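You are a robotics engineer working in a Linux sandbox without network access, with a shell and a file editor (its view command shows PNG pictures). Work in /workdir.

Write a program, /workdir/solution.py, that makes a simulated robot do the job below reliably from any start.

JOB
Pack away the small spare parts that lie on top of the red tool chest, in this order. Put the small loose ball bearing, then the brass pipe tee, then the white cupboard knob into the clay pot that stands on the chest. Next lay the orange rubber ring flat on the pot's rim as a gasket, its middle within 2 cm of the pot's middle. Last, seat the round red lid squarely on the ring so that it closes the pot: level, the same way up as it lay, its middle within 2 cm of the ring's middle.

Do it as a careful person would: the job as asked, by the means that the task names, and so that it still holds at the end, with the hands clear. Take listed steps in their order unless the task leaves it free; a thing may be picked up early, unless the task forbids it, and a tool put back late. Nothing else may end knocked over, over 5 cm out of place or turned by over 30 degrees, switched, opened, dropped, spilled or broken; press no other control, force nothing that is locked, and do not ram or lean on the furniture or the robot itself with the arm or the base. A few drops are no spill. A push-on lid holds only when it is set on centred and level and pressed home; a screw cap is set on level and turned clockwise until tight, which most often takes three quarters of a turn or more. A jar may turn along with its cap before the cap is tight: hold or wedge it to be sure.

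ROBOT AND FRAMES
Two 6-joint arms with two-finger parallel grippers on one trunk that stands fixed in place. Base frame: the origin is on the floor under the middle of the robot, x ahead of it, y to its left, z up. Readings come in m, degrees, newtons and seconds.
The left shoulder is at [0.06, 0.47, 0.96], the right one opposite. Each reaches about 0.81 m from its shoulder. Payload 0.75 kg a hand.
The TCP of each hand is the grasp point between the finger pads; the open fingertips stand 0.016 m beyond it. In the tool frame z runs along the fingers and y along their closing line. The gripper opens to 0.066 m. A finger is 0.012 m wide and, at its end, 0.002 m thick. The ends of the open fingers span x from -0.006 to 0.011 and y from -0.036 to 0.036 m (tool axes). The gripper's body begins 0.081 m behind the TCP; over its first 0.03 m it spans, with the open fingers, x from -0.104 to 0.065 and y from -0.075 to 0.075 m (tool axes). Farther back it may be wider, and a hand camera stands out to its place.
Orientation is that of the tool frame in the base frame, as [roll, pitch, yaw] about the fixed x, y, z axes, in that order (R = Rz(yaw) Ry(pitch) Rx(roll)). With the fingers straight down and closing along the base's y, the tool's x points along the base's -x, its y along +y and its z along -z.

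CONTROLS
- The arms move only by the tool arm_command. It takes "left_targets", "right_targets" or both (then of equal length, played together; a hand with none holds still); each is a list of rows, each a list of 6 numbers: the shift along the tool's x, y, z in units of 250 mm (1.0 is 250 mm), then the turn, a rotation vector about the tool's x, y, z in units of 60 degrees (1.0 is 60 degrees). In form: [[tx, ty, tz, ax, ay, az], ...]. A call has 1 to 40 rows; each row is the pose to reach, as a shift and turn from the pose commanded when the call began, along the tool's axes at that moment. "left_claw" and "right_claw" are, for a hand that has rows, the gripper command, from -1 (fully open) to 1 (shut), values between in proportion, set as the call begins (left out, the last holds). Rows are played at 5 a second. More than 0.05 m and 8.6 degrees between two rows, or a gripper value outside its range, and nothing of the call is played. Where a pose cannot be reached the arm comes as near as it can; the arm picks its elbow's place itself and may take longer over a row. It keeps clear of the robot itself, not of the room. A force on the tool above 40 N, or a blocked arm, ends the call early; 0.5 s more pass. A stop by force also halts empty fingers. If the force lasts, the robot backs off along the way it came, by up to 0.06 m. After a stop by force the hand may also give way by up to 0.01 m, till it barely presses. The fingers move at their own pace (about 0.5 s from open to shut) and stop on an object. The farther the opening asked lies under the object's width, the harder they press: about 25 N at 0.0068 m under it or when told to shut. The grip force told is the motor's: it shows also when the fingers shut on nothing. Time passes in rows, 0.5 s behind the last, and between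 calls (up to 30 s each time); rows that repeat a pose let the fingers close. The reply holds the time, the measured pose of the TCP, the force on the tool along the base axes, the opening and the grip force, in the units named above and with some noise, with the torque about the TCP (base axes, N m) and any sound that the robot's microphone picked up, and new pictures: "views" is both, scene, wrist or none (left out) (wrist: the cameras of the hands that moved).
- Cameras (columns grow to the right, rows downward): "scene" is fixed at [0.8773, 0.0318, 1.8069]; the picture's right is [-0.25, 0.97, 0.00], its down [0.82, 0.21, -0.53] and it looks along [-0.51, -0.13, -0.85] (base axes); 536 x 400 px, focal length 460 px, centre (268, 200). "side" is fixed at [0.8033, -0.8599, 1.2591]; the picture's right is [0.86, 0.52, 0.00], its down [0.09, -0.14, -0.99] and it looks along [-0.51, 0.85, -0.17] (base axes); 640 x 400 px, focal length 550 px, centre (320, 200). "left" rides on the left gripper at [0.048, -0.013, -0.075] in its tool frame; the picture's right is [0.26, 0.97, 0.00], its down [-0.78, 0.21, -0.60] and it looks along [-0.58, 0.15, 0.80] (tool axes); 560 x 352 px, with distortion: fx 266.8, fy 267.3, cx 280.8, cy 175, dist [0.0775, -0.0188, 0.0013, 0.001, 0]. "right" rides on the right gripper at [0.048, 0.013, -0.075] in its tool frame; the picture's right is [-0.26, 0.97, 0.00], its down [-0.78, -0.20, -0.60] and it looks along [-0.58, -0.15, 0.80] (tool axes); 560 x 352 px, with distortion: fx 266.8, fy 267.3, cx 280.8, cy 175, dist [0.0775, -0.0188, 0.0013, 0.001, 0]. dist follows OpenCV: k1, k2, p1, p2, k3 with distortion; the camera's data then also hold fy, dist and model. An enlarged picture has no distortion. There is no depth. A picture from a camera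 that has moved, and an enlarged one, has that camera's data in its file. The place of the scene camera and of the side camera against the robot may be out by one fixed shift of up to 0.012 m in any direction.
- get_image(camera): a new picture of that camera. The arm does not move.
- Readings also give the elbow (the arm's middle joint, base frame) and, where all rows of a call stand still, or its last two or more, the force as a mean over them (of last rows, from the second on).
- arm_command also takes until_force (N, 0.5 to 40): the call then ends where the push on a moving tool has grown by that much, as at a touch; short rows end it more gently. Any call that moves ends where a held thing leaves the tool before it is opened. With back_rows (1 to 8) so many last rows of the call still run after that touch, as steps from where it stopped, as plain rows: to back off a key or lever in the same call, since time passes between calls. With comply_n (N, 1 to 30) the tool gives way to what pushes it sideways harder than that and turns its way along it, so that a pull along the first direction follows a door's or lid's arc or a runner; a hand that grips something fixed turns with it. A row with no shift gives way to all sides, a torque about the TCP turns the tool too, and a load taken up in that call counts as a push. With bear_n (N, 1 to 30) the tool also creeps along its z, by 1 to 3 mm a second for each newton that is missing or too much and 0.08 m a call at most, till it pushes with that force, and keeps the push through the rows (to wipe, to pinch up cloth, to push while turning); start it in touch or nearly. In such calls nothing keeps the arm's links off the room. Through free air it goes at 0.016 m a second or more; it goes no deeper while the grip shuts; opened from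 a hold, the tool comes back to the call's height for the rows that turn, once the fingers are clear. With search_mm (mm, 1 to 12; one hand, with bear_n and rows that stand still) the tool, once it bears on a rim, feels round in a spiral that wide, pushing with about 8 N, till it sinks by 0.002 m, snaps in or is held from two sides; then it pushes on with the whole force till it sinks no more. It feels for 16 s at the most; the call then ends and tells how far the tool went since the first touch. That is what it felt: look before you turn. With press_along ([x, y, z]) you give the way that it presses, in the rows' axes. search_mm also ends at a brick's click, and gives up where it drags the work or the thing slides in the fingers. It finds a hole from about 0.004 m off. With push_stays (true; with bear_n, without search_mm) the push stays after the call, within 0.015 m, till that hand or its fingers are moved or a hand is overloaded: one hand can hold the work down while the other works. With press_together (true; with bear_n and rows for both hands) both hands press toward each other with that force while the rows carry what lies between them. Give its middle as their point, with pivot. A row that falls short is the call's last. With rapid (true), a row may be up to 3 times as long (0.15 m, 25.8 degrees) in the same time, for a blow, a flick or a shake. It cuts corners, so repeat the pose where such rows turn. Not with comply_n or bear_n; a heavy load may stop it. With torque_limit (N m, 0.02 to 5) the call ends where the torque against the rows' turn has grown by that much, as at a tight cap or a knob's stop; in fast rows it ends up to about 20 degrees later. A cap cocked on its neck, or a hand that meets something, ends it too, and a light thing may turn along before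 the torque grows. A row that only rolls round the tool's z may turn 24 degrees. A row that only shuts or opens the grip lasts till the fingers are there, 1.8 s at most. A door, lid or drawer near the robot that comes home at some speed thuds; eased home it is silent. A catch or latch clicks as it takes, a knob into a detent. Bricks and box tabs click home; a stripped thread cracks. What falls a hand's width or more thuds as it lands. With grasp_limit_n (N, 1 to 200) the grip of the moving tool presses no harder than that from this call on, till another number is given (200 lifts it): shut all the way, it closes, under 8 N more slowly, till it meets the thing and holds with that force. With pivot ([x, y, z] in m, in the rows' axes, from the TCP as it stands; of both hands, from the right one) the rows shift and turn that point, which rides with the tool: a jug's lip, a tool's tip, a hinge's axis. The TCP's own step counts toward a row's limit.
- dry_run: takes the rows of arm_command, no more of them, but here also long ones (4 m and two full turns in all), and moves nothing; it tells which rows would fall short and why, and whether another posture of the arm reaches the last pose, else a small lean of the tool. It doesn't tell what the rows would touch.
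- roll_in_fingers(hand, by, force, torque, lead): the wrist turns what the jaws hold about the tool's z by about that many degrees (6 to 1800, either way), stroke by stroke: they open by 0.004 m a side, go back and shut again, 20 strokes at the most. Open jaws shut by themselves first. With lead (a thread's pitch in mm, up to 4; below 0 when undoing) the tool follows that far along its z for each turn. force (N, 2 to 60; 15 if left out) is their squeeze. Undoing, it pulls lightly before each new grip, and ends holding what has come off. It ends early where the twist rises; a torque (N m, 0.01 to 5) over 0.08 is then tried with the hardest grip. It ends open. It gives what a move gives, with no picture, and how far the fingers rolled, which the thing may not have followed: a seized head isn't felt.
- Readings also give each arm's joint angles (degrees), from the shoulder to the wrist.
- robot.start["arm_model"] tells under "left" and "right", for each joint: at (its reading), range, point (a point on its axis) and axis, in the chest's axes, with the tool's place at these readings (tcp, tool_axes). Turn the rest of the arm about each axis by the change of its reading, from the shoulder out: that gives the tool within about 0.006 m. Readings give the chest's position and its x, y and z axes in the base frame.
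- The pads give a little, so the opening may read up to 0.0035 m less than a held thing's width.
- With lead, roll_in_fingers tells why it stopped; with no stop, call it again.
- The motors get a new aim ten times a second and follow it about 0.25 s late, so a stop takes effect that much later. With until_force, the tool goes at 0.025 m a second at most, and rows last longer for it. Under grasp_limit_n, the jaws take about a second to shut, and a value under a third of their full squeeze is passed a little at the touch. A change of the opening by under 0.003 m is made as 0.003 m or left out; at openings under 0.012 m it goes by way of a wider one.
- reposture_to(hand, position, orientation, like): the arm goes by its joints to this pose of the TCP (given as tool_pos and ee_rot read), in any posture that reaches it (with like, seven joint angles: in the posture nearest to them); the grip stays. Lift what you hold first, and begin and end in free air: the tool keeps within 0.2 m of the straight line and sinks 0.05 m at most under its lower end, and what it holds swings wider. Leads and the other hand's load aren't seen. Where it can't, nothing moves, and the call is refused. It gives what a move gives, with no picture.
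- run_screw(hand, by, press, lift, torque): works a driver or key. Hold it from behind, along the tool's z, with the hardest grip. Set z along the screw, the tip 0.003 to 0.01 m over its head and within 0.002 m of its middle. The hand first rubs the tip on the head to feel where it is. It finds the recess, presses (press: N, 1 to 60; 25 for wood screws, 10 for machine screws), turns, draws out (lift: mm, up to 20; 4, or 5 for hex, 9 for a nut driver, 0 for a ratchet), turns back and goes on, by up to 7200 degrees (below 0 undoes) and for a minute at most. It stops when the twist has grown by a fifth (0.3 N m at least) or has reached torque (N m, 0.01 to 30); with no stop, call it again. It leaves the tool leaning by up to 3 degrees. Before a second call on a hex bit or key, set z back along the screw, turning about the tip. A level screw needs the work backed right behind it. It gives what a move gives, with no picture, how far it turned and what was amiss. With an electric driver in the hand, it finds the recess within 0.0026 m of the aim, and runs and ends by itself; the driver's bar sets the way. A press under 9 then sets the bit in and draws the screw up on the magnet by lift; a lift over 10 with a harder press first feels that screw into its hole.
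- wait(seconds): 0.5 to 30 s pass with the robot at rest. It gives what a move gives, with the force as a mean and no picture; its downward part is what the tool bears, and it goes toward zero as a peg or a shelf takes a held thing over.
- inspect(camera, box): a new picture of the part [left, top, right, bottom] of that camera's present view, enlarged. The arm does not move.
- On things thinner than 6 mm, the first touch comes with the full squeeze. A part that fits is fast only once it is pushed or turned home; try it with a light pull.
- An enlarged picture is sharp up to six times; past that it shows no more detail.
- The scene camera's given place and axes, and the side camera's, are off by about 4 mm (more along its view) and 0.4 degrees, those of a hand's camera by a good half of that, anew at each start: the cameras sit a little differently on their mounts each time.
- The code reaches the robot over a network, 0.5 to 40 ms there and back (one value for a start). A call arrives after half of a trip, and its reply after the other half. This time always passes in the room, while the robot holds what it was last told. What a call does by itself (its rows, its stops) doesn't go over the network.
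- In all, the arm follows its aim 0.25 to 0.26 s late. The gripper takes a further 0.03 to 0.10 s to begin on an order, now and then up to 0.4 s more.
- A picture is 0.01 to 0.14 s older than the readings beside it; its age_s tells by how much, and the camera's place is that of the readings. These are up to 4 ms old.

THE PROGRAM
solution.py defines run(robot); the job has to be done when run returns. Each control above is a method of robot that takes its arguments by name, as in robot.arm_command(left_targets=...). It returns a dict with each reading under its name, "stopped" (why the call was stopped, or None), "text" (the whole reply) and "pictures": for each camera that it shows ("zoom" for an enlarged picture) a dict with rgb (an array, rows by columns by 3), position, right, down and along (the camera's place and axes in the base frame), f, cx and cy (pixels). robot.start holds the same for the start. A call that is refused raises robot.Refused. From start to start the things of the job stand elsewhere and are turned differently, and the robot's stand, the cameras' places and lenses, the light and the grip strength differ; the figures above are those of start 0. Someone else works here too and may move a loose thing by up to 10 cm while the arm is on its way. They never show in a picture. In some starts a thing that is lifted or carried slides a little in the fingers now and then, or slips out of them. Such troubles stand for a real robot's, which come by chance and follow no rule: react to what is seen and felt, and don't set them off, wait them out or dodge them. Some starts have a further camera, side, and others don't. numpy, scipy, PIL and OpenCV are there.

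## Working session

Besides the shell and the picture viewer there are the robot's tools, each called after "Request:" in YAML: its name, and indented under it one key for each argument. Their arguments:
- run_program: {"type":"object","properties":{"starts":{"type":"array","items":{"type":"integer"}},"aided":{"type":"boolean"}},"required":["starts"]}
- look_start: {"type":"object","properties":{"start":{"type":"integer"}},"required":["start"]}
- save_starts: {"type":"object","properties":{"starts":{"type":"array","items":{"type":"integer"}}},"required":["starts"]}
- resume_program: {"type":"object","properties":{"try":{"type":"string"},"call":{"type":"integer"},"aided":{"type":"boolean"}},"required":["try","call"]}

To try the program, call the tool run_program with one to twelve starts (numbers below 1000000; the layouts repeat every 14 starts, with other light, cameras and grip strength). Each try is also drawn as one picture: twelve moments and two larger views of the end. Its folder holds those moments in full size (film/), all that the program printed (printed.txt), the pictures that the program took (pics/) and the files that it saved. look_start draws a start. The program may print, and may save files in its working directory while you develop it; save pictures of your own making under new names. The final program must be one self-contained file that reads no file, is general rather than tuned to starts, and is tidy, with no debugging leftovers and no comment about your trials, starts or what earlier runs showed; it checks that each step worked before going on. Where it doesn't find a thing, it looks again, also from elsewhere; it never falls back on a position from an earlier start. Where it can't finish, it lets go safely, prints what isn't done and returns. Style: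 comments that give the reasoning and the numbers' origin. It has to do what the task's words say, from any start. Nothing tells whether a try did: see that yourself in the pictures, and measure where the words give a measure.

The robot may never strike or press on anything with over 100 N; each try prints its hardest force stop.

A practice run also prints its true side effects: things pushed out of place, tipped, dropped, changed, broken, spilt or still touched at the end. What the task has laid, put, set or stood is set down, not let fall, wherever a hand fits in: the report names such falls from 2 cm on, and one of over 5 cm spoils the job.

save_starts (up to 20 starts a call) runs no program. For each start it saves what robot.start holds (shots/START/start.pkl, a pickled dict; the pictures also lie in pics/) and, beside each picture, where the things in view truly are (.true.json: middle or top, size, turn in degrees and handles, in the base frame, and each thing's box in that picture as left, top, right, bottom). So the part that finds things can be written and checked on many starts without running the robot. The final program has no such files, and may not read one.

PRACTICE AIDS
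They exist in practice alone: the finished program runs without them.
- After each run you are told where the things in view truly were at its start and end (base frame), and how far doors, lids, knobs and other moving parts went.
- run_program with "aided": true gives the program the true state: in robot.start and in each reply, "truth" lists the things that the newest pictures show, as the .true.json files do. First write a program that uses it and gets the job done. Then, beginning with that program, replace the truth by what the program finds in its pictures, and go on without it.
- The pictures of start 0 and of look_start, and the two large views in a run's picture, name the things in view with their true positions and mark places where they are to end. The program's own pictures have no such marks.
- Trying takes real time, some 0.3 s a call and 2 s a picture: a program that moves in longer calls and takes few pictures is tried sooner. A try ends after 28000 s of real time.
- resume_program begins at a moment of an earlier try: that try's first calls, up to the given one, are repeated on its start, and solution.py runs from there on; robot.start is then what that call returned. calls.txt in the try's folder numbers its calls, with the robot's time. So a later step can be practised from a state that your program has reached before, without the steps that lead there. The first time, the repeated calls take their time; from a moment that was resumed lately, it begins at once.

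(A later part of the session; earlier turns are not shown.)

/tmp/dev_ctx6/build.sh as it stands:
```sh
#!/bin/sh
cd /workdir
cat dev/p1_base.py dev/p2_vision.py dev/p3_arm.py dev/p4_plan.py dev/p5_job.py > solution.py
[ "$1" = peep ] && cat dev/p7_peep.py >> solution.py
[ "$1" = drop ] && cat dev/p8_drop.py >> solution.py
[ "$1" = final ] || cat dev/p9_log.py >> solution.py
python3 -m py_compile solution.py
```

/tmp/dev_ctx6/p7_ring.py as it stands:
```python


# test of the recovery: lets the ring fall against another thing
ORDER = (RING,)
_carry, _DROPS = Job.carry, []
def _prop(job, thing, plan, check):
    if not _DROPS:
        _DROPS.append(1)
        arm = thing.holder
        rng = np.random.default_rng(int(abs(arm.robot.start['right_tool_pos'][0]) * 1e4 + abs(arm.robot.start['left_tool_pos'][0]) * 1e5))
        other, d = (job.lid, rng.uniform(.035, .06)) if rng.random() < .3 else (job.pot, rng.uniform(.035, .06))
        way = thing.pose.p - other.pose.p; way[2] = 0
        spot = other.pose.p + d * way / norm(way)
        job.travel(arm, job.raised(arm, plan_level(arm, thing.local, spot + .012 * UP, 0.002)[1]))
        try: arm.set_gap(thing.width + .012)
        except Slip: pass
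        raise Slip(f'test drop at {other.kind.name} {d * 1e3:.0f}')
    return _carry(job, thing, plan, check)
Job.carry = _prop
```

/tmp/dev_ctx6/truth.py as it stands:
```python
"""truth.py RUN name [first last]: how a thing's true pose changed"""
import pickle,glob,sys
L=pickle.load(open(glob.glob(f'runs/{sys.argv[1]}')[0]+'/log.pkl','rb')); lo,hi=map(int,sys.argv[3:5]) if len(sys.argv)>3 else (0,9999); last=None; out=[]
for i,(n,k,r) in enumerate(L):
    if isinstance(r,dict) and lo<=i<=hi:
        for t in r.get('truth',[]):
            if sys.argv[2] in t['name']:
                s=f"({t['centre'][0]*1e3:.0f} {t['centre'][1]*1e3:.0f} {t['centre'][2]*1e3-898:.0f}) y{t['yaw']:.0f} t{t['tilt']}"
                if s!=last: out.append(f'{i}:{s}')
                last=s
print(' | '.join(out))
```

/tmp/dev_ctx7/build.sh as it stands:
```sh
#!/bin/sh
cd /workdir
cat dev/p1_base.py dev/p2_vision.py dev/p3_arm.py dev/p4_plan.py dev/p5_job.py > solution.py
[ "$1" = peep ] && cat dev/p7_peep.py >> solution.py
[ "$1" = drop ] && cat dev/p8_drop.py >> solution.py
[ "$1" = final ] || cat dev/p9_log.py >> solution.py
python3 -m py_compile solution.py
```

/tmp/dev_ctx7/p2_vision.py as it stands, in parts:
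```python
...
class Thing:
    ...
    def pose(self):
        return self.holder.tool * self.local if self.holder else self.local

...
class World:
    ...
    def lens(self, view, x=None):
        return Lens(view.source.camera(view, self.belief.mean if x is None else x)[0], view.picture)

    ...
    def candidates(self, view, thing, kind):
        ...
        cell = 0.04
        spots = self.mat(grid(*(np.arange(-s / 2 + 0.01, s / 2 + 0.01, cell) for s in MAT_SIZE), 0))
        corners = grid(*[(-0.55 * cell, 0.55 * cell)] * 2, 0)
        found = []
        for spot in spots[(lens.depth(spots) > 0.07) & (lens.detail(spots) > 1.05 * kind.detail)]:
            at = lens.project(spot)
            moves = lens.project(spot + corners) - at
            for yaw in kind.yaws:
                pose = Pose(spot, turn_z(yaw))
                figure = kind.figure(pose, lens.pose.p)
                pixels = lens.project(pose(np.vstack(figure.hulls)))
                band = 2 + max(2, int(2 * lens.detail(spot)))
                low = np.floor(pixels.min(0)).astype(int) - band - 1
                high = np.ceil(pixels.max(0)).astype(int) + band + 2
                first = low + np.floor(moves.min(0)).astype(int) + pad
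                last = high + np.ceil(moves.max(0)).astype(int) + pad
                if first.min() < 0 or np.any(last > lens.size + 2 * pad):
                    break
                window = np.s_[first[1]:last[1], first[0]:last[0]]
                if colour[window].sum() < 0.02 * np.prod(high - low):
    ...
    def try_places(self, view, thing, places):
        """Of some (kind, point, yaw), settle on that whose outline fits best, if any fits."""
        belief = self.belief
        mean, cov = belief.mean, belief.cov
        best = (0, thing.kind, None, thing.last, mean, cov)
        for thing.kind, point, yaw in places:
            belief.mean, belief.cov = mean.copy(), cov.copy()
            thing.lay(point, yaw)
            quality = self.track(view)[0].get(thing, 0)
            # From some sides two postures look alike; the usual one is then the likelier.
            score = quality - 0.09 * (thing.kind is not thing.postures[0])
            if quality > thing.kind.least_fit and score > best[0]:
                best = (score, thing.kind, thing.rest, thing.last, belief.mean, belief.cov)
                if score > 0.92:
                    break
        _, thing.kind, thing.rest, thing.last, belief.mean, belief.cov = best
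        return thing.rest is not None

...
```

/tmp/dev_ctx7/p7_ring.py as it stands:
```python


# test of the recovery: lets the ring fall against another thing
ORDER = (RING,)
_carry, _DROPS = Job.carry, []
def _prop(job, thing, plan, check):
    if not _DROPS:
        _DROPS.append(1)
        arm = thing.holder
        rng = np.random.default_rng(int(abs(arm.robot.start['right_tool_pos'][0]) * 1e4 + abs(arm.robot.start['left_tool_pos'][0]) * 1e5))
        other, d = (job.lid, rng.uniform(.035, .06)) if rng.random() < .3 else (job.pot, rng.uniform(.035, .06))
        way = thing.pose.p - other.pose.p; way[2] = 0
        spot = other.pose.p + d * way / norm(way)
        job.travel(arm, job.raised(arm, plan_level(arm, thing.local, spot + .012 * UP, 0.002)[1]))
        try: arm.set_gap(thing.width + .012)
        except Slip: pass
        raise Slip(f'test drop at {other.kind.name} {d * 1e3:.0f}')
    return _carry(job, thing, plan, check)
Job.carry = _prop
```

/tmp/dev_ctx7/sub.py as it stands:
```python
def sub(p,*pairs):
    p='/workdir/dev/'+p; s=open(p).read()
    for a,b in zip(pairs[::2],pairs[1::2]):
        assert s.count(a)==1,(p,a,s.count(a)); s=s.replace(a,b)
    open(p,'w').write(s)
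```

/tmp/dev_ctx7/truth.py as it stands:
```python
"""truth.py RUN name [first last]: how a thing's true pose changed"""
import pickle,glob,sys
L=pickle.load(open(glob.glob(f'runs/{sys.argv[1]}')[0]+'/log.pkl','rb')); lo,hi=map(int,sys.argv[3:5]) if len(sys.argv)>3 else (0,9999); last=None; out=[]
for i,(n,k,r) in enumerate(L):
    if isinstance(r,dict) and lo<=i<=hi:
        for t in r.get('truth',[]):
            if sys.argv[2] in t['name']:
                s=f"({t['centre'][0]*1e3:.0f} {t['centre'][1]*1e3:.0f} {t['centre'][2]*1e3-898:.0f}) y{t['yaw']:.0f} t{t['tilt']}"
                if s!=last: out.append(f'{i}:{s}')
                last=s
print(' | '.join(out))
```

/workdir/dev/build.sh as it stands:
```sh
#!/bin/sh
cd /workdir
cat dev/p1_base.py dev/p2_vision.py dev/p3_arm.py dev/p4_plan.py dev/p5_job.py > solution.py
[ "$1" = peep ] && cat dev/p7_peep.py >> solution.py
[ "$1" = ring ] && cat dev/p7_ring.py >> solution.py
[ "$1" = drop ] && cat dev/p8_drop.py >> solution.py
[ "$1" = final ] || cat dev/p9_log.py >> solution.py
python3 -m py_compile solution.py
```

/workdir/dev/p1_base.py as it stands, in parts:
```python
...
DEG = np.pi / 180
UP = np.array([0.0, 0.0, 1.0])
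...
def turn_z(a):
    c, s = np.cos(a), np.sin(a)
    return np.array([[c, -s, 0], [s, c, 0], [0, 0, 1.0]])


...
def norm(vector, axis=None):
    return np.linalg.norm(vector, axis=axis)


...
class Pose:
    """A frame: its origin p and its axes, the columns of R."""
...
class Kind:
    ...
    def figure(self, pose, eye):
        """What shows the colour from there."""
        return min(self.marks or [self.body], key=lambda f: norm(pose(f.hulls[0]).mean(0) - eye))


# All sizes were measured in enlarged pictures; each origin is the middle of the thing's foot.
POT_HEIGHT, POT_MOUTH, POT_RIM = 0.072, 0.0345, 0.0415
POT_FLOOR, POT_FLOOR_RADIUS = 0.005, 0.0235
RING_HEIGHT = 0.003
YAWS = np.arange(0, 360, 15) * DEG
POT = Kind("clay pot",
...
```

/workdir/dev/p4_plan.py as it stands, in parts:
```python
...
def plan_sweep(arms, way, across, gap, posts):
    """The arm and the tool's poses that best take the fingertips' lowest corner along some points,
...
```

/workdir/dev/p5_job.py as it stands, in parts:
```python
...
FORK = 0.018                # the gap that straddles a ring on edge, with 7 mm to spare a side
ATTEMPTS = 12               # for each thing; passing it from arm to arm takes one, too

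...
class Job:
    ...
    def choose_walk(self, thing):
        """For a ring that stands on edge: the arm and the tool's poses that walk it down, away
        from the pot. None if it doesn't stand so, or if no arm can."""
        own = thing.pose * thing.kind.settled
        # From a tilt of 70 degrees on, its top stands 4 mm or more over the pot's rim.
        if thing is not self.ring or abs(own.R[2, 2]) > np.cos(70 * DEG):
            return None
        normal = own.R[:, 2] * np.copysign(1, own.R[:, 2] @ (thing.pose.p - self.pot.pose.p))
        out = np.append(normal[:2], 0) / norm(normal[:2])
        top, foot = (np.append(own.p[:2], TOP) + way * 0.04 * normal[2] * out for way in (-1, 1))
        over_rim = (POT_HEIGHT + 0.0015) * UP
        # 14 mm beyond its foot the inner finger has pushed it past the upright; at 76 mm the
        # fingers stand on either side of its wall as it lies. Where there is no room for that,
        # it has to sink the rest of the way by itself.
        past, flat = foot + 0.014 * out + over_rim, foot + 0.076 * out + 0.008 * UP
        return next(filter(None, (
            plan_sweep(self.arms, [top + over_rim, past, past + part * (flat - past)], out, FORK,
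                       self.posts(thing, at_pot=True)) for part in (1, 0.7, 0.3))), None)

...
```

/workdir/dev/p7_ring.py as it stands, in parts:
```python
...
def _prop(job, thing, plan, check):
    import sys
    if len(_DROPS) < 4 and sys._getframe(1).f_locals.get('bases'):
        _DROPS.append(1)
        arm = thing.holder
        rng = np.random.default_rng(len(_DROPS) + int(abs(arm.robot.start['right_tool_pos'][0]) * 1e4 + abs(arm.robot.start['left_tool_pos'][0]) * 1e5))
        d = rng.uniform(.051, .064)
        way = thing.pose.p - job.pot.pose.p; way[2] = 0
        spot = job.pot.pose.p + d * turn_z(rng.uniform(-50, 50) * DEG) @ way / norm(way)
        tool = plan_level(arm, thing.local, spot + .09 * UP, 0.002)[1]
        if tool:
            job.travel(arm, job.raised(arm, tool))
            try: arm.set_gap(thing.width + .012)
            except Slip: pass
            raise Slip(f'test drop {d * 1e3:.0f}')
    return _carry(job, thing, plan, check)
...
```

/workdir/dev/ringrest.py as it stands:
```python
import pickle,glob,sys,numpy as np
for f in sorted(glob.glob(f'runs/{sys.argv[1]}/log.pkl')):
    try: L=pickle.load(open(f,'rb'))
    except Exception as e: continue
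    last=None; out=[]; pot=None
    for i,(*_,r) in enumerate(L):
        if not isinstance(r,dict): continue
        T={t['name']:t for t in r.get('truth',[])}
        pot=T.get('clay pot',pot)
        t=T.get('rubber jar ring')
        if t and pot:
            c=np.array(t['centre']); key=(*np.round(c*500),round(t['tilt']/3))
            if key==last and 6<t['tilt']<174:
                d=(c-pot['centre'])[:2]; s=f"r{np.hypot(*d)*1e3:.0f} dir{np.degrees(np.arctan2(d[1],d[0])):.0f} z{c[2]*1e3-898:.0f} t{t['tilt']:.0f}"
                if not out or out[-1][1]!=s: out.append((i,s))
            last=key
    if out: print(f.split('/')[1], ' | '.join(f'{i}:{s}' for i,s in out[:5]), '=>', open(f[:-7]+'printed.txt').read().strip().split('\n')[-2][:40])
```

```bash
cd /workdir && python3 - <<'E'
import sys,re; sys.path.insert(0,'dev')
from sub import sub
sub('p5_job.py','''        over_rim = (POT_HEIGHT + 0.0015) * UP
        # 14 mm beyond its foot the inner finger has pushed it past the upright; at 76 mm the
        # fingers stand on either side of its wall as it lies. Where there is no room for that,
        # it has to sink the rest of the way by itself.
        past, flat = foot + 0.014 * out + over_rim, foot + 0.076 * out + 0.008 * UP
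        return next(filter(None, (
            plan_sweep(self.arms, [top + over_rim, past, past + part * (flat - past)], out, FORK,
''','''        straddle = top + (POT_HEIGHT + 0.002) * UP
        # 14 mm beyond its foot the inner finger has pushed it past the upright. That push aims
        # 3 mm upward, as the hand sags by so much on setting off and must not hook the rim.
        past = foot + 0.014 * out + (POT_HEIGHT + 0.005) * UP
        # At 76 mm the fingers stand on either side of its wall as it lies. Where there is no
        # room for that, it has to sink the rest of the way by itself.
        flat = foot + 0.076 * out + 0.008 * UP
        return next(filter(None, (
            plan_sweep(self.arms, [straddle, past, past + part * (flat - past)], out, FORK,
''')
E
dev/build.sh; python3 dev/replay.py 024_start218 100 137 2>&1 | grep view | cut -c1-200 | tail -40
```

```text
  100 view scene ring?0.18 pot+0.82 ring@(18.0 -0.0 72.0)t0 true(0.0 0.0 73.0)t0
  100 view scene ring?0.10 pot+0.81 ring@(8.9 15.6 72.0)t0 true(0.0 0.0 73.0)t0
  100 view scene ring?0.17 pot+0.84 ring@(-9.0 15.6 72.0)t0 true(0.0 0.0 73.0)t0
  100 view scene ring?0.04 pot+0.81 ring@(-18.0 -0.0 72.0)t0 true(0.0 0.0 73.0)t0
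  100 view scene ring?0.04 pot+0.81 ring@(-9.0 -15.6 72.0)t0 true(0.0 0.0 73.0)t0
  100 view scene ring?0.10 pot+0.82 ring@(9.0 -15.7 72.0)t0 true(0.0 0.0 73.0)t0
  101 view scene pot+0.73 
  101 view scene pot+0.73 ?-0.06 
  101 view scene pot+0.75 ??0.25 
  101 view scene pot+0.73 ?-0.00 
  101 view scene pot+0.75 ??0.08 
  101 view scene pot+0.75 ?-0.09 
  101 view scene pot+0.75 ?-0.01 
  101 view scene ring+0.86 pot+1.00 ring@(-0.3 0.7 72.0)t0 true(0.0 0.0 73.0)t0
  101 view scene ring+0.86 pot+1.00 ring@(-0.3 0.7 72.0)t0 true(0.0 0.0 73.0)t0
  101 view scene ring+0.86 pot+1.00 ring@(-0.3 0.7 72.0)t0 true(0.0 0.0 73.0)t0
  101 view scene ring+0.83 pot+1.00 ring@(-0.3 0.7 72.0)t0 true(0.0 0.0 73.0)t0
  101 view scene ring?0.04 pot+0.75 ring@(-18.1 -0.1 72.0)t0 true(0.0 0.0 73.0)t0
  101 view scene ring?0.04 pot+0.74 ring@(-9.0 -15.6 72.0)t0 true(0.0 0.0 73.0)t0
  101 view scene ring?0.05 pot+0.74 ring@(9.0 -15.7 72.0)t0 true(0.0 0.0 73.0)t0
  102 view scene ring?0.76 pot+0.98 blk+1.00 ring@(-0.3 0.6 72.0)t0 true(0.0 0.0 73.0)t0
  103 view left ring+0.65 pot+1.00 ring@(-0.1 -0.0 72.0)t0 true(0.0 0.0 73.0)t0
  104 view scene lid+1.00 pot+1.00 blk+1.00 ring@(0.4 0.0 72.0)t0 true(0.0 0.0 73.0)t0
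  105 view scene ring?0.25 pot+1.00 blk+0.97 ring@(0.5 -0.5 72.0)t0 true(0.0 0.0 73.0)t0
  106 view left ring+0.65 pot+1.00 ring@(0.0 -0.2 72.0)t0 true(0.0 0.0 73.0)t0
  107 view left lid+1.00 pot+1.00 blk+0.94 ring@(-0.0 -0.1 71.9)t0 true(0.0 0.0 73.0)t0
  108 view left lid+0.97 pot+1.00 ring@(0.3 0.3 71.9)t0 true(0.0 0.0 73.0)t0
  109 view left lid+1.00 ring@(0.4 0.4 71.9)t0 true(0.0 0.0 73.0)t0
  114 view left lid+0.98 blk+0.78 ring@(0.3 0.3 71.9)t0 true(0.0 0.0 73.0)t0 lid@(-99.9 253.3 30.3)t2 true(-100.0 253.0 36.0)t1
  115 view left lid+0.96 pot+1.00 blk+0.58 ring@(0.4 0.4 71.9)t0 true(0.0 0.0 73.0)t0 lid@(-2.3 0.3 87.0)t1 true(-3.0 0.0 92.0)t1
  116 view scene lid+0.94 pot+0.98 blk?0.00 ring@(0.5 -0.6 71.9)t0 true(0.0 0.0 73.0)t0 lid@(-2.9 0.9 87.3)t2 true(-3.0 0.0 92.0)t1
  117 view left lid+1.00 pot?0.68 blk?0.45 ring@(0.5 -0.6 71.9)t0 true(0.0 0.0 73.0)t0 lid@(2.0 -2.0 86.4)t1 true(1.0 -2.0 91.0)t1
  118 view scene lid+0.94 pot+1.00 blk?0.00 ring@(0.4 -0.6 71.9)t0 true(0.0 0.0 73.0)t0 lid@(1.3 -1.0 86.8)t2 true(1.0 -2.0 91.0)t1
  122 view left lid+0.98 pot+0.96 blk?0.44 ring@(0.1 0.8 71.9)t0 true(0.0 0.0 73.0)t0 lid@(2.5 -1.9 75.4)t0 true(2.0 -2.0 80.0)t1
  123 view scene lid+1.00 pot+0.96 blk?0.00 ring@(0.1 0.4 71.9)t0 true(0.0 0.0 73.0)t0 lid@(2.2 -1.3 75.9)t2 true(2.0 -2.0 80.0)t1
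  128 view left lid+0.98 pot+0.96 blk?0.32 ring@(-0.0 0.9 71.9)t0 true(0.0 0.0 73.0)t0 lid@(1.6 -1.0 75.7)t1 true(1.0 -2.0 81.0)t1
  129 view scene lid+0.96 pot+0.98 blk+0.97 ring@(-0.0 0.8 71.9)t0 true(0.0 0.0 73.0)t0 lid@(1.2 -0.3 76.2)t2 true(1.0 -1.0 81.0)t1
  133 view left lid+0.96 blk+0.70 ring@(0.0 0.8 71.9)t0 true(0.0 0.0 73.0)t0 lid@(2.8 -1.3 74.8)t0 true(2.0 -1.0 80.0)t0
  134 view scene pot+1.00 blk+1.00 ring@(0.1 1.2 71.9)t0 true(0.0 0.0 73.0)t0 lid@(2.7 -0.9 74.8)t0 true(2.0 -1.0 80.0)t0
  135 view scene lid+0.93 pot+1.00 blk+0.97 ring@(-0.1 0.8 71.9)t0 true(0.0 0.0 73.0)t0 lid@(1.8 -1.0 74.8)t0 true(2.0 -1.0 80.0)t0
```

```bash
cd /workdir && python3 dev/replay.py 024_start218 84 106 2>&1 | cut -c1-170 | grep -v miss | awk '!seen[$1]++ || /rubber/' | head -40; python3 dev/replay.py 024_start218 101 106 -q >/dev/null 2>&1
```

```text
rubber ring: it has slipped out of the fingers
  84 view scene lid+1.00 pot+1.00 blk+0.97 
85 left 9 rows tip (479.9 165.3 126.0) tilt 37 gap 65.7 F [15.0, -11.0, 3.9] ring(-38.6 80.8) 
86 left 8 rows tip (522.6 126.8 41.4) tilt 36 gap 65.7 F [-16.9, 9.7, -2.3] ring(3.4 42.2) 
87 left 6 rows tip (532.1 120.3 23.1) tilt 36 gap 25.6 F [-13.6, 9.8, -0.4] ring(12.5 35.9) 
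88 left 5 rows tip (540.8 113.9 11.2) tilt 36 gap 25.6 F [-15.5, 10.4, -0.5] ring(21.4 29.4) 
89 left 5 rows tip (546.8 108.3 3.2) tilt 37 gap 25.6 F [-11.8, 9.1, 5.2] ring(27.4 23.8) 
90 left 4 rows tip (545.6 105.1 3.5) tilt 37 gap 7.1 F [-14.9, 9.8, 1.7] ring(26.1 20.7) 
91 left 4 rows tip (544.8 106.1 12.8) tilt 37 gap 7.1 F [-1.3, 1.7, -8.8] pot(52.2 134.0) 
92 left 6 rows tip (544.2 106.2 75.8) tilt 37 gap 7.1 F [-1.8, 1.6, -9.7] pot(51.7 134.0) 
93 left 8 rows tip (521.0 -4.4 98.0) tilt 37 gap 7.1 F [-19.9, 21.0, -7.8] pot(29.0 23.2) 
  94 view scene ring+0.88 pot+0.99 blk?1.00 ring@(-1.5 1.1 92.9)t1 true(-1.0 1.0 96.0)t1
95 left 4 rows tip (521.9 -5.7 88.5) tilt 37 gap 0.0 F [-5.8, 6.4, -3.6] pot(29.0 21.2) stopped in row 4 (left hand): the held thing left the tool; the comman
rubber ring: it has slipped out of the fingers
96 left 4 rows tip (520.8 -7.2 100.8) tilt 37 gap 0.0 F [-20.0, 20.7, -8.5] pot(27.8 19.7) 
97 left 3 rows tip (520.7 -6.4 120.4) tilt 37 gap 0.0 F [-21.7, 21.6, -10.1] pot(27.8 20.5) 
  98 view scene lid+1.00 pot+0.64 blk+1.00 
  99 view scene pot+0.80 blk?1.00 
  100 view scene pot+0.81 
  101 view scene pot+0.73 
  102 view scene ring?0.76 pot+0.98 blk+1.00 ring@(-0.3 0.6 72.0)t0 true(0.0 0.0 73.0)t0
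103 left 38 rows tip (485.6 16.9 120.0) tilt 28 gap 65.7 F [18.4, -19.6, 4.8] ring(-7.0 43.1) 
  104 view scene lid+1.00 pot+1.00 blk+1.00 ring@(0.4 0.0 72.0)t0 true(0.0 0.0 73.0)t0
  105 view scene ring?0.25 pot+1.00 blk+0.97 ring@(0.5 -0.5 72.0)t0 true(0.0 0.0 73.0)t0
106 left 4 rows tip (484.6 14.7 123.4) tilt 28 gap 65.7 F [-9.0, 7.6, -2.5] pot(-8.6 42.2) 
```

View /tmp/a.png

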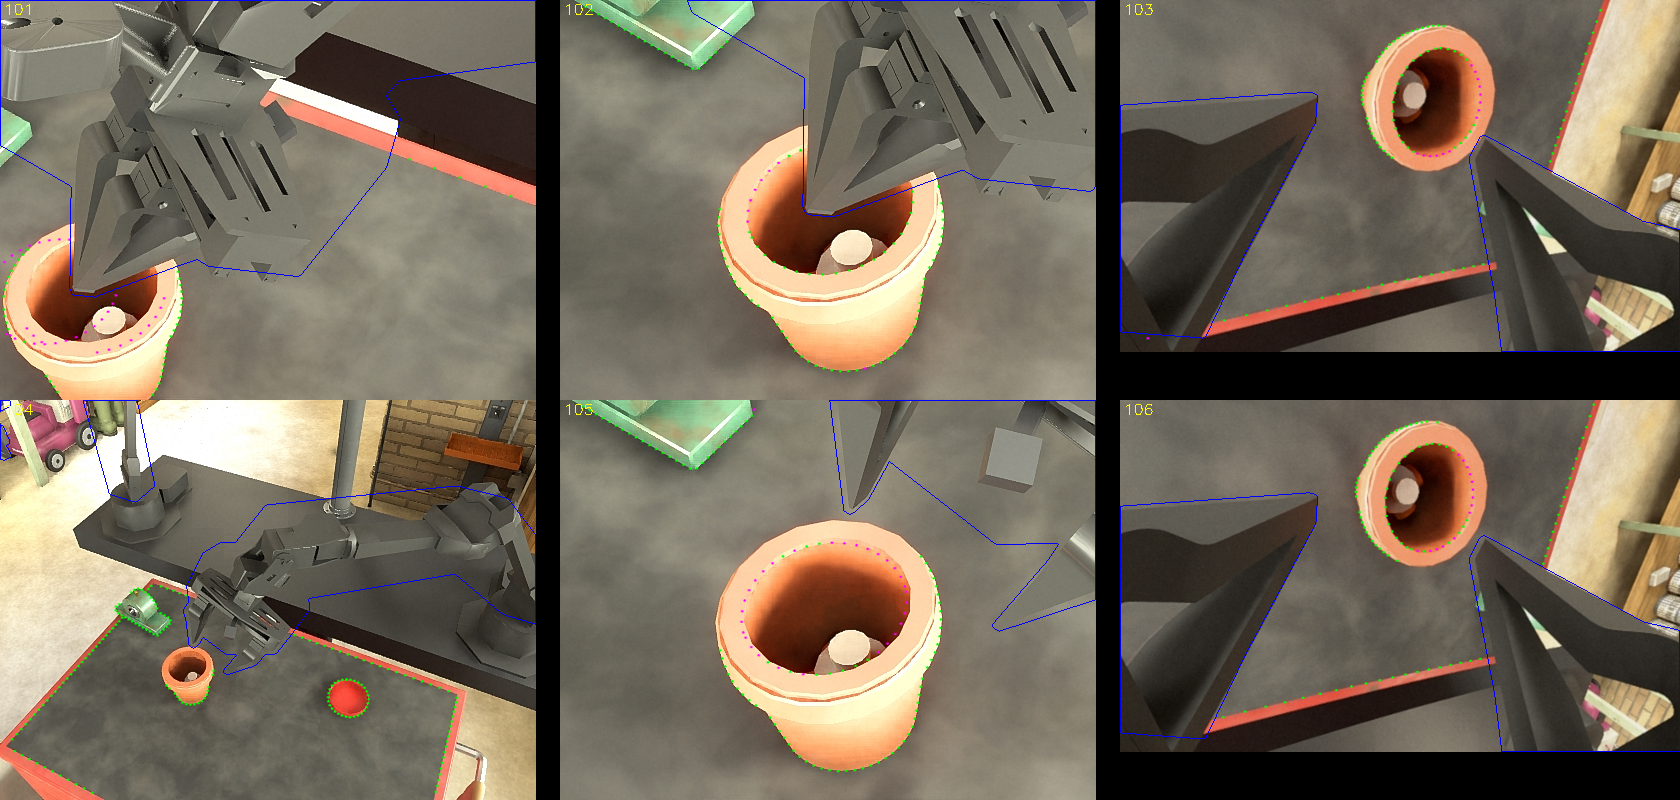

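```bash
cd /workdir && sed -i 's/rng.uniform(.051, .064)/rng.uniform(.054, .063)/' dev/p7_ring.py && dev/build.sh ring && echo built
```

```text
built
```

Request:
run_program:
  starts: [314,315,316,317,318,321]
  aided: true

```text
start 314: the program ran to its end; ended at 769 s after 153 calls; force stops 0; side effects: none; picture: runs/025_start314/film.png
truly, at the start (base frame, m): ball bearing middle [0.323, -0.148, 0.903], turned 8.0 degrees; clay pot middle [0.486, -0.06, 0.934], turned 90.0 degrees; pipe tee middle [0.477, -0.145, 0.907], turned -46.0 degrees; cupboard knob middle [0.416, -0.186, 0.91], turned 115.0 degrees; rubber jar ring middle [0.529, 0.202, 0.899], turned -110.0 degrees; spare jar lid middle [0.413, 0.164, 0.903], turned 53.0 degrees; bearing block middle [0.466, -0.32, 0.935], turned -98.0 degrees; tool chest spanners drawer middle [0.453, -0.08, 0.817], slid to 0.0 (shut 0.0, open 0.304); tool chest sockets drawer middle [0.45, -0.08, 0.747], slid to 0.0 (shut 0.0, open 0.304)
truly, at the end (base frame, m): ball bearing middle [0.323, -0.148, 0.903], turned 8.0 degrees; clay pot middle [0.477, -0.063, 0.934], turned 89.0 degrees; pipe tee middle [0.477, -0.145, 0.907], turned -46.0 degrees; cupboard knob middle [0.416, -0.186, 0.91], turned 115.0 degrees; rubber jar ring middle [0.477, -0.062, 0.971], turned 81.0 degrees; spare jar lid middle [0.413, 0.164, 0.903], turned 53.0 degrees; bearing block middle [0.466, -0.32, 0.935], turned -98.0 degrees
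truly, parts that move: tool chest spanners drawer slides from 0 (shut) to 304 (open) mm: 0 at the start, 0 to 0 on the way, 0 at the end; tool chest sockets drawer slides from 0 (shut) to 304 (open) mm: 0 at the start, 0 to 0 on the way, 0 at the end
rubber ring: test drop 54
walk at call 41: tilt 72 r 52
rubber ring: test drop 62
rubber ring: it lies otherwise than the grip was planned for
walk at call 65: tilt 87 r 37
rubber ring: test drop 61
rubber ring: test drop 59
rubber ring: it lies otherwise than the grip was planned for
walk at call 122: tilt 71 r 51
The three parts are in the pot, and ring and lid close it.
calls 154 real 1833 cpu 555

start 315: the program ran to its end; ended at 494 s after 153 calls; force stops 0; side effects: none; picture: runs/025_start315/film.png
truly, at the start (base frame, m): ball bearing middle [0.474, -0.167, 0.903], turned -81.0 degrees; clay pot middle [0.521, -0.052, 0.934], turned -122.0 degrees; pipe tee middle [0.551, -0.169, 0.907], turned 6.0 degrees; cupboard knob middle [0.436, -0.07, 0.91], turned -106.0 degrees; rubber jar ring middle [0.664, 0.21, 0.899], turned -131.0 degrees; spare jar lid middle [0.415, 0.169, 0.903], turned 97.0 degrees; bearing block middle [0.54, -0.27, 0.935], turned -98.0 degrees; tool chest spanners drawer middle [0.503, -0.03, 0.817], slid to 0.0 (shut 0.0, open 0.304)
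truly, at the end (base frame, m): ball bearing middle [0.474, -0.167, 0.903], turned -81.0 degrees; clay pot middle [0.52, -0.048, 0.934], turned -115.0 degrees; pipe tee middle [0.551, -0.169, 0.907], turned 6.0 degrees; cupboard knob middle [0.436, -0.07, 0.91], turned -106.0 degrees; rubber jar ring middle [0.522, -0.048, 0.971], turned -162.0 degrees; spare jar lid middle [0.415, 0.169, 0.903], turned 97.0 degrees
truly, parts that move: tool chest spanners drawer slides from 0 (shut) to 304 (open) mm: 0 at the start, 0 to 0 on the way, 0 at the end; tool chest sockets drawer slides from 0 (shut) to 304 (open) mm: 0 at the start, 0 to 0 on the way, 0 at the end; tool chest drivers drawer slides from 0 (shut) to 304 (open) mm: 0 at the start, 0 to 0 on the way, 0 at the end; tool chest pliers drawer slides from 0 (shut) to 304 (open) mm: 0 at the start, 0 to 0 on the way, 0 at the end
rubber ring: it has slipped out of the fingers
rubber ring: test drop 56
rubber ring: it lies otherwise than the grip was planned for
walk at call 57: tilt 73 r 52
rubber ring: test drop 60
walk at call 79: tilt 73 r 48
rubber ring: test drop 55
walk at call 100: tilt 89 r 42
rubber ring: test drop 56
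rubber ring: no arm could get at it
walk at call 124: tilt 90 r 42
The three parts are in the pot, and ring and lid close it.
calls 154 real 1056 cpu 206

start 316: the program ran to its end; ended at 77 s after 48 calls; force stops 0; side effects: none; picture: runs/025_start316/film.png
truly, at the start (base frame, m): ball bearing middle [0.313, -0.078, 0.903], turned -159.0 degrees; clay pot middle [0.494, -0.033, 0.934], turned 2.0 degrees; pipe tee middle [0.368, -0.026, 0.907], turned -160.0 degrees; cupboard knob middle [0.331, 0.074, 0.91], turned -94.0 degrees; rubber jar ring middle [0.511, 0.176, 0.899], turned 64.0 degrees; spare jar lid middle [0.393, 0.219, 0.903], turned 140.0 degrees; bearing block middle [0.39, -0.212, 0.935], turned -98.0 degrees; tool chest spanners drawer middle [0.453, 0.07, 0.817], slid to 0.0 (shut 0.0, open 0.304); tool chest sockets drawer middle [0.45, 0.07, 0.747], slid to 0.0 (shut 0.0, open 0.304)
truly, at the end (base frame, m): ball bearing middle [0.313, -0.078, 0.903], turned -159.0 degrees; clay pot middle [0.494, -0.033, 0.934], turned 3.0 degrees; pipe tee middle [0.368, -0.026, 0.907], turned -160.0 degrees; cupboard knob middle [0.331, 0.074, 0.91], turned -94.0 degrees; rubber jar ring middle [0.495, -0.033, 0.971], turned -102.0 degrees; spare jar lid middle [0.393, 0.219, 0.903], turned 140.0 degrees
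truly, parts that move: tool chest spanners drawer slides from 0 (shut) to 304 (open) mm: 0 at the start, 0 to 0 on the way, 0 at the end; tool chest sockets drawer slides from 0 (shut) to 304 (open) mm: 0 at the start, 0 to 0 on the way, 0 at the end
rubber ring: test drop 57
The three parts are in the pot, and ring and lid close it.
calls 49 real 146 cpu 8

start 317: the program ran to its end; ended at 408 s after 146 calls; force stops 0; side effects: none; picture: runs/025_start317/film.png
truly, at the start (base frame, m): ball bearing middle [0.332, -0.051, 0.903], turned 111.0 degrees; clay pot middle [0.462, 0.027, 0.934], turned 163.0 degrees; pipe tee middle [0.498, -0.097, 0.907], turned 153.0 degrees; cupboard knob middle [0.317, 0.012, 0.91], turned 158.0 degrees; rubber jar ring middle [0.48, 0.244, 0.899], turned 158.0 degrees; spare jar lid middle [0.316, 0.197, 0.903], turned -83.0 degrees; bearing block middle [0.39, -0.166, 0.935], turned -98.0 degrees; tool chest spanners drawer middle [0.453, 0.02, 0.817], slid to 0.0 (shut 0.0, open 0.304)
truly, at the end (base frame, m): ball bearing middle [0.332, -0.051, 0.903], turned 111.0 degrees; clay pot middle [0.46, 0.039, 0.934], turned 167.0 degrees; pipe tee middle [0.498, -0.097, 0.907], turned 153.0 degrees; cupboard knob middle [0.317, 0.012, 0.91], turned 158.0 degrees; rubber jar ring middle [0.461, 0.039, 0.971], turned 1.0 degrees; spare jar lid middle [0.316, 0.197, 0.903], turned -83.0 degrees
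truly, parts that move: tool chest spanners drawer slides from 0 (shut) to 304 (open) mm: 0 at the start, 0 to 0 on the way, 0 at the end
rubber ring: test drop 56
walk at call 22: tilt 89 r 62
rubber ring: test drop 57
walk at call 43: tilt 88 r 45
rubber ring: it has slipped out of the fingers
rubber ring: test drop 56
walk at call 78: tilt 81 r 49
rubber ring: test drop 58
walk at call 102: tilt 83 r 44
rubber ring: it has slipped out of the fingers
The three parts are in the pot, and ring and lid close it.
calls 147 real 865 cpu 142

start 318: the program ran to its end; ended at 183 s after 82 calls; force stops 1, the hardest at 40 N; side effects: none; picture: runs/025_start318/film.png
truly, at the start (base frame, m): ball bearing middle [0.321, -0.086, 0.903], turned 103.0 degrees; clay pot middle [0.503, -0.008, 0.934], turned 4.0 degrees; pipe tee middle [0.485, -0.115, 0.907], turned 51.0 degrees; cupboard knob middle [0.372, -0.014, 0.91], turned 31.0 degrees; rubber jar ring middle [0.663, 0.222, 0.899], turned -147.0 degrees; spare jar lid middle [0.519, 0.258, 0.903], turned 44.0 degrees; bearing block middle [0.472, -0.22, 0.935], turned -98.0 degrees; tool chest spanners drawer middle [0.453, 0.02, 0.817], slid to 0.0 (shut 0.0, open 0.304)
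truly, at the end (base frame, m): ball bearing middle [0.321, -0.086, 0.903], turned 103.0 degrees; clay pot middle [0.503, -0.008, 0.934], turned 4.0 degrees; pipe tee middle [0.485, -0.115, 0.907], turned 51.0 degrees; cupboard knob middle [0.372, -0.014, 0.91], turned 31.0 degrees; rubber jar ring middle [0.508, -0.007, 0.971], turned -164.0 degrees; spare jar lid middle [0.519, 0.258, 0.903], turned 44.0 degrees
truly, parts that move: tool chest spanners drawer slides from 0 (shut) to 304 (open) mm: 0 at the start, 0 to 0 on the way, 0 at the end
rubber ring: it has slipped out of the fingers
rubber ring: test drop 62
rubber ring: it has slipped out of the fingers
rubber ring: test drop 56
rubber ring: it has slipped out of the fingers
The three parts are in the pot, and ring and lid close it.
calls 83 real 371 cpu 59

start 321: the program ran to its end; ended at 1070 s after 158 calls; force stops 0; side effects: none; picture: runs/025_start321/film.png
truly, at the start (base frame, m): ball bearing middle [0.458, -0.024, 0.903], turned 13.0 degrees; clay pot middle [0.427, 0.072, 0.934], turned 9.0 degrees; pipe tee middle [0.452, -0.082, 0.907], turned 169.0 degrees; cupboard knob middle [0.344, 0.098, 0.91], turned -123.0 degrees; rubber jar ring middle [0.484, 0.331, 0.899], turned 34.0 degrees; spare jar lid middle [0.332, 0.274, 0.903], turned -15.0 degrees; tool chest spanners drawer middle [0.453, 0.07, 0.817], slid to 0.0 (shut 0.0, open 0.304); bearing block middle [0.39, -0.139, 0.935], turned -98.0 degrees
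truly, at the end (base frame, m): ball bearing middle [0.458, -0.024, 0.903], turned 13.0 degrees; clay pot middle [0.427, 0.072, 0.934], turned 9.0 degrees; pipe tee middle [0.452, -0.082, 0.907], turned 169.0 degrees; cupboard knob middle [0.342, 0.097, 0.91], turned -122.0 degrees; rubber jar ring middle [0.427, 0.07, 0.971], turned -133.0 degrees; spare jar lid middle [0.332, 0.274, 0.903], turned -15.0 degrees
truly, parts that move: tool chest spanners drawer slides from 0 (shut) to 304 (open) mm: 0 at the start, 0 to 0 on the way, 0 at the end
rubber ring: test drop 60
rubber ring: test drop 59
rubber ring: it lies otherwise than the grip was planned for
rubber ring: it lies otherwise than the grip was planned for
rubber ring: it lies otherwise than the grip was planned for
rubber ring: it lies otherwise than the grip was planned for
rubber ring: it lies otherwise than the grip was planned for
rubber ring: it lies otherwise than the grip was planned for
rubber ring: it lies otherwise than the grip was planned for
rubber ring: it lies otherwise than the grip was planned for
rubber ring: it lies otherwise than the grip was planned for
rubber ring: it lies otherwise than the grip was planned for
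rubber ring: it has slipped out of the fingers
rubber ring: it lies otherwise than the grip was planned for
rubber ring: it lies otherwise than the grip was planned for
rubber ring: it is not seen where it was
rubber ring: the fingers missed it
rubber ring: it lies otherwise than the grip was planned for
rubber ring: it lies otherwise than the grip was planned for
rubber ring: it lies otherwise than the grip was planned for
rubber ring: it has slipped out of the fingers
rubber ring: it lies otherwise than the grip was planned for
rubber ring: it lies otherwise than the grip was planned for
Stopping: the rubber ring could not be put in its place.
Not in place: rubber ring
calls 159 real 2477 cpu 794
```

```bash
cd /workdir; python3 dev/ringrest.py '025*' | cut -c1-200; for s in 314 315 317; do python3 dev/truth.py 025_start$s pot; done; python3 dev/truth.py 025_start321 "jar ring" 14 160 | cut -c1-1500; (timeout 560 python3 dev/replay.py 025_start321 30 52 > /tmp/r.txt 2>&1); grep -v miss /tmp/r.txt | cut -c1-130 | uniq | tail -50
```

```text
025_start314 36:r51 dir179 z40 t73 | 59:r40 dir-160 z41 t93 | 117:r52 dir136 z40 t108 => The three parts are in the pot, and ring
025_start315 51:r54 dir127 z38 t73 | 76:r50 dir157 z40 t107 | 97:r40 dir133 z40 t90 | 119:r43 dir131 z40 t90 => The three parts are in the pot, and ring
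025_start317 19:r65 dir104 z41 t88 | 40:r44 dir94 z41 t90 | 75:r50 dir147 z39 t80 | 99:r46 dir94 z41 t98 => The three parts are in the pot, and ring
0:(486 -60 36) y90 t0 | 44:(479 -62 36) y85 t0 | 68:(477 -63 36) y89 t0 | 145:(477 -62 36) y89 t0 | 147:(477 -63 36) y89 t0
0:(521 -52 36) y-122 t0 | 71:(521 -48 36) y-115 t0 | 82:(520 -48 36) y-115 t0
0:(462 27 36) y163 t0 | 105:(461 39 36) y166 t0 | 118:(460 39 36) y167 t0
14:(481 335 32) y37 t0 | 15:(443 131 98) y5 t1 | 25:(446 169 2) y-30 t180 | 26:(443 169 12) y-30 t179 | 27:(443 169 92) y-30 t179 | 28:(416 131 94) y-43 t178 | 29:(398 140 1) y105 t0 | 77:(402 140 2) y110 t0 | 78:(399 151 13) y110 t0 | 79:(398 152 23) y110 t0 | 80:(398 152 94) y110 t0 | 81:(389 132 1) y93 t0 | 122:(392 134 2) y98 t0 | 123:(384 143 12) y98 t0 | 124:(383 144 23) y98 t1 | 125:(383 144 94) y98 t1 | 141:(425 150 2) y-161 t179 | 142:(424 156 11) y-161 t179 | 143:(423 156 22) y-161 t179 | 144:(423 158 95) y-161 t179 | 145:(427 72 95) y-133 t179 | 147:(429 70 87) y-133 t178 | 149:(427 71 78) y-133 t179 | 150:(426 73 82) y-133 t179 | 151:(428 72 81) y-133 t179 | 152:(428 71 75) y-133 t178 | 154:(428 73 74) y-133 t178 | 155:(427 70 73) y-133 t180
  43 view left blk?0.00 ??0.04 
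  43 view left blk?0.00 ring@(0.1 0.0 72.0)t0 true(-29.0 68.0 1.0)t0
  43 view left blk?0.00 ring@(18.1 0.0 72.0)t0 true(-29.0 68.0 1.0)t0
  43 view left blk?0.00 ring@(9.1 15.6 72.0)t0 true(-29.0 68.0 1.0)t0
  43 view left blk?0.00 ring@(-8.9 15.6 72.0)t0 true(-29.0 68.0 1.0)t0
  43 view left blk?0.00 ring@(-17.9 0.0 72.0)t0 true(-29.0 68.0 1.0)t0
  43 view left blk?0.00 ring@(-8.9 -15.6 72.0)t0 true(-29.0 68.0 1.0)t0
  43 view left blk?0.00 ring@(9.1 -15.6 72.0)t0 true(-29.0 68.0 1.0)t0
  44 view scene ??0.00 
  44 view scene ??0.12 
  44 view scene ??0.00 
  44 view scene ?+0.97 
  44 view scene ??0.11 
  44 view scene ?+0.97 
45 left 5 rows tip (569.3 366.2 66.8) tilt 5 gap 65.8 F [4.1, -0.4, 7.4] None(-33.0 0.1) 
  45 view left ?-0.03 pot?0.06 
  45 view left ??0.09 pot?0.06 
  45 view left pot?0.06 ??0.10 
  45 view left pot?0.06 ?-0.31 
  45 view left pot?0.06 ?-0.06 
  45 view left ??0.08 pot?0.06 
  45 view left ??0.00 pot?0.06 
  46 view scene ??0.09 
  46 view scene ??0.12 
  46 view scene ?+0.97 
  46 view scene ??0.16 
  46 view scene ?+0.97 
47 left 6 rows tip (566.5 364.5 37.0) tilt 5 gap 25.2 F [25.4, -3.1, 3.0] None(-35.2 -1.8) 
  47 view left ?-0.03 pot?0.00 
  47 view left pot?0.00 ring?0.00 
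  47 view left ?+0.91 pot?0.00 
  47 view left ??0.00 pot?0.00 
  47 view left ??0.08 pot?0.00 
  47 view left ?+0.67 pot?0.00 
  47 view left ??0.16 pot?0.00 
  47 view left ??0.15 pot?0.00 
rubber ring: it lies otherwise than the grip was planned for
48 left 4 rows tip (563.5 363.8 52.7) tilt 5 gap 25.2 F [-6.1, 0.6, -8.3] lid(227.4 86.6) 
49 left 6 rows tip (563.9 364.2 119.0) tilt 5 gap 25.2 F [-28.6, 5.2, -11.4] lid(227.8 86.9) 
  50 view scene blk+0.95 pot+0.92 ?-0.04 lid+1.00 
  50 view scene blk+0.95 pot+0.94 lid+1.00 ?+0.97 
  50 view scene blk+0.95 pot+0.92 ??0.08 lid+1.00 
  50 view scene blk+0.95 pot+0.92 lid+1.00 ??0.10 
  50 view scene blk+0.95 pot+0.94 lid+1.00 ??0.00 
  50 view scene blk+0.95 pot+0.92 lid+1.00 ??0.26 
  50 view scene blk+0.95 pot+0.94 lid+1.00 ?+0.95 
51 left 40 rows tip (562.8 388.6 117.9) tilt 6 gap 66.0 F [12.2, -2.2, -2.0] None(-33.4 19.6) 
52 left 2 rows tip (562.8 388.6 118.2) tilt 6 gap 66.0 F [11.5, -2.7, -1.1] None(-33.4 19.6) 
  52 view left ?-0.04 
  52 view left ??0.02 
```

View /tmp/a.png

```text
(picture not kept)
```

```bash
cd /workdir && python3 - <<'E'
import sys,re; sys.path.insert(0,'dev')
from sub import sub
sub('p1_base.py','''key=lambda f: norm(pose(f.hulls[0]).mean(0) - eye))
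''','''key=lambda f: norm(pose(f.hulls[0]).mean(0) - eye))

    def mere_streak(self, pose, eye):
        """Seen within 15 degrees of edge-on, a propped ring looks like a gleam on the border."""
        own = pose * self.settled
        sight = (eye - own.p) / norm(eye - own.p)
        return bool(self.wobble) and abs(own.R[:, 2] @ sight) < np.sin(15 * DEG)
''')
sub('p2_vision.py','''                pose = Pose(spot, turn_z(yaw))
''','''                pose = Pose(spot, turn_z(yaw))
                if kind.mere_streak(pose, lens.pose.p):
                    continue
''')
sub('p2_vision.py','''            if quality > thing.kind.least_fit and score > best[0]:
''','''            if (quality > thing.kind.least_fit and score > best[0]
                    and not thing.kind.mere_streak(thing.pose, view.given.p)):
''')
sub('p5_job.py','ATTEMPTS = 12 ','ATTEMPTS = 16 ')
E
dev/build.sh ring; (timeout 280 python3 dev/replay.py 025_start317 103 107 2>&1 | grep rows | cut -c1-120) & (timeout 500 python3 dev/replay.py 025_start314 42 46 2>&1 | grep rows | cut -c1-120 | sed 's/^/   314: /'); wait
```

```text
   314: 42 right 7 rows tip (441.3 -64.8 92.6) tilt 12 gap 17.7 F [14.3, 11.6, 6.9] None(6.5 -8.3) 
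   314: 43 right 6 rows tip (447.0 -58.5 76.8) tilt 12 gap 17.7 F [-18.6, -16.4, -5.6] pot(-36.2 1.6) 
   314: 44 right 9 rows tip (408.6 -57.3 75.4) tilt 12 gap 17.7 F [19.3, 19.6, 4.5] pot(-74.5 2.8) 
   314: 45 right 17 rows tip (346.1 -53.5 8.4) tilt 12 gap 17.7 F [14.3, 16.3, -0.6] brg(25.7 95.1) 
   314: 46 right 4 rows tip (344.5 -54.6 19.3) tilt 11 gap 17.7 F [0.1, -0.1, -8.9] brg(24.1 94.0) 
103 left 7 rows tip (454.4 68.0 95.2) tilt 16 gap 18.1 F [1.2, -3.3, 6.1] None(-7.0 -9.4) 
104 left 6 rows tip (460.3 70.3 75.3) tilt 16 gap 18.1 F [-0.7, 0.9, 5.9] pot(-3.1 41.8) 
105 left 6 rows tip (462.3 94.6 74.3) tilt 16 gap 18.1 F [19.3, -20.7, 4.9] pot(-1.1 66.0) 
106 left 17 rows tip (466.0 156.3 7.9) tilt 16 gap 18.1 F [14.8, -14.6, -0.4] pot(2.7 127.7) 
107 left 4 rows tip (467.1 155.8 17.1) tilt 16 gap 18.1 F [0.7, -1.5, -8.8] pot(3.7 127.2) 
```

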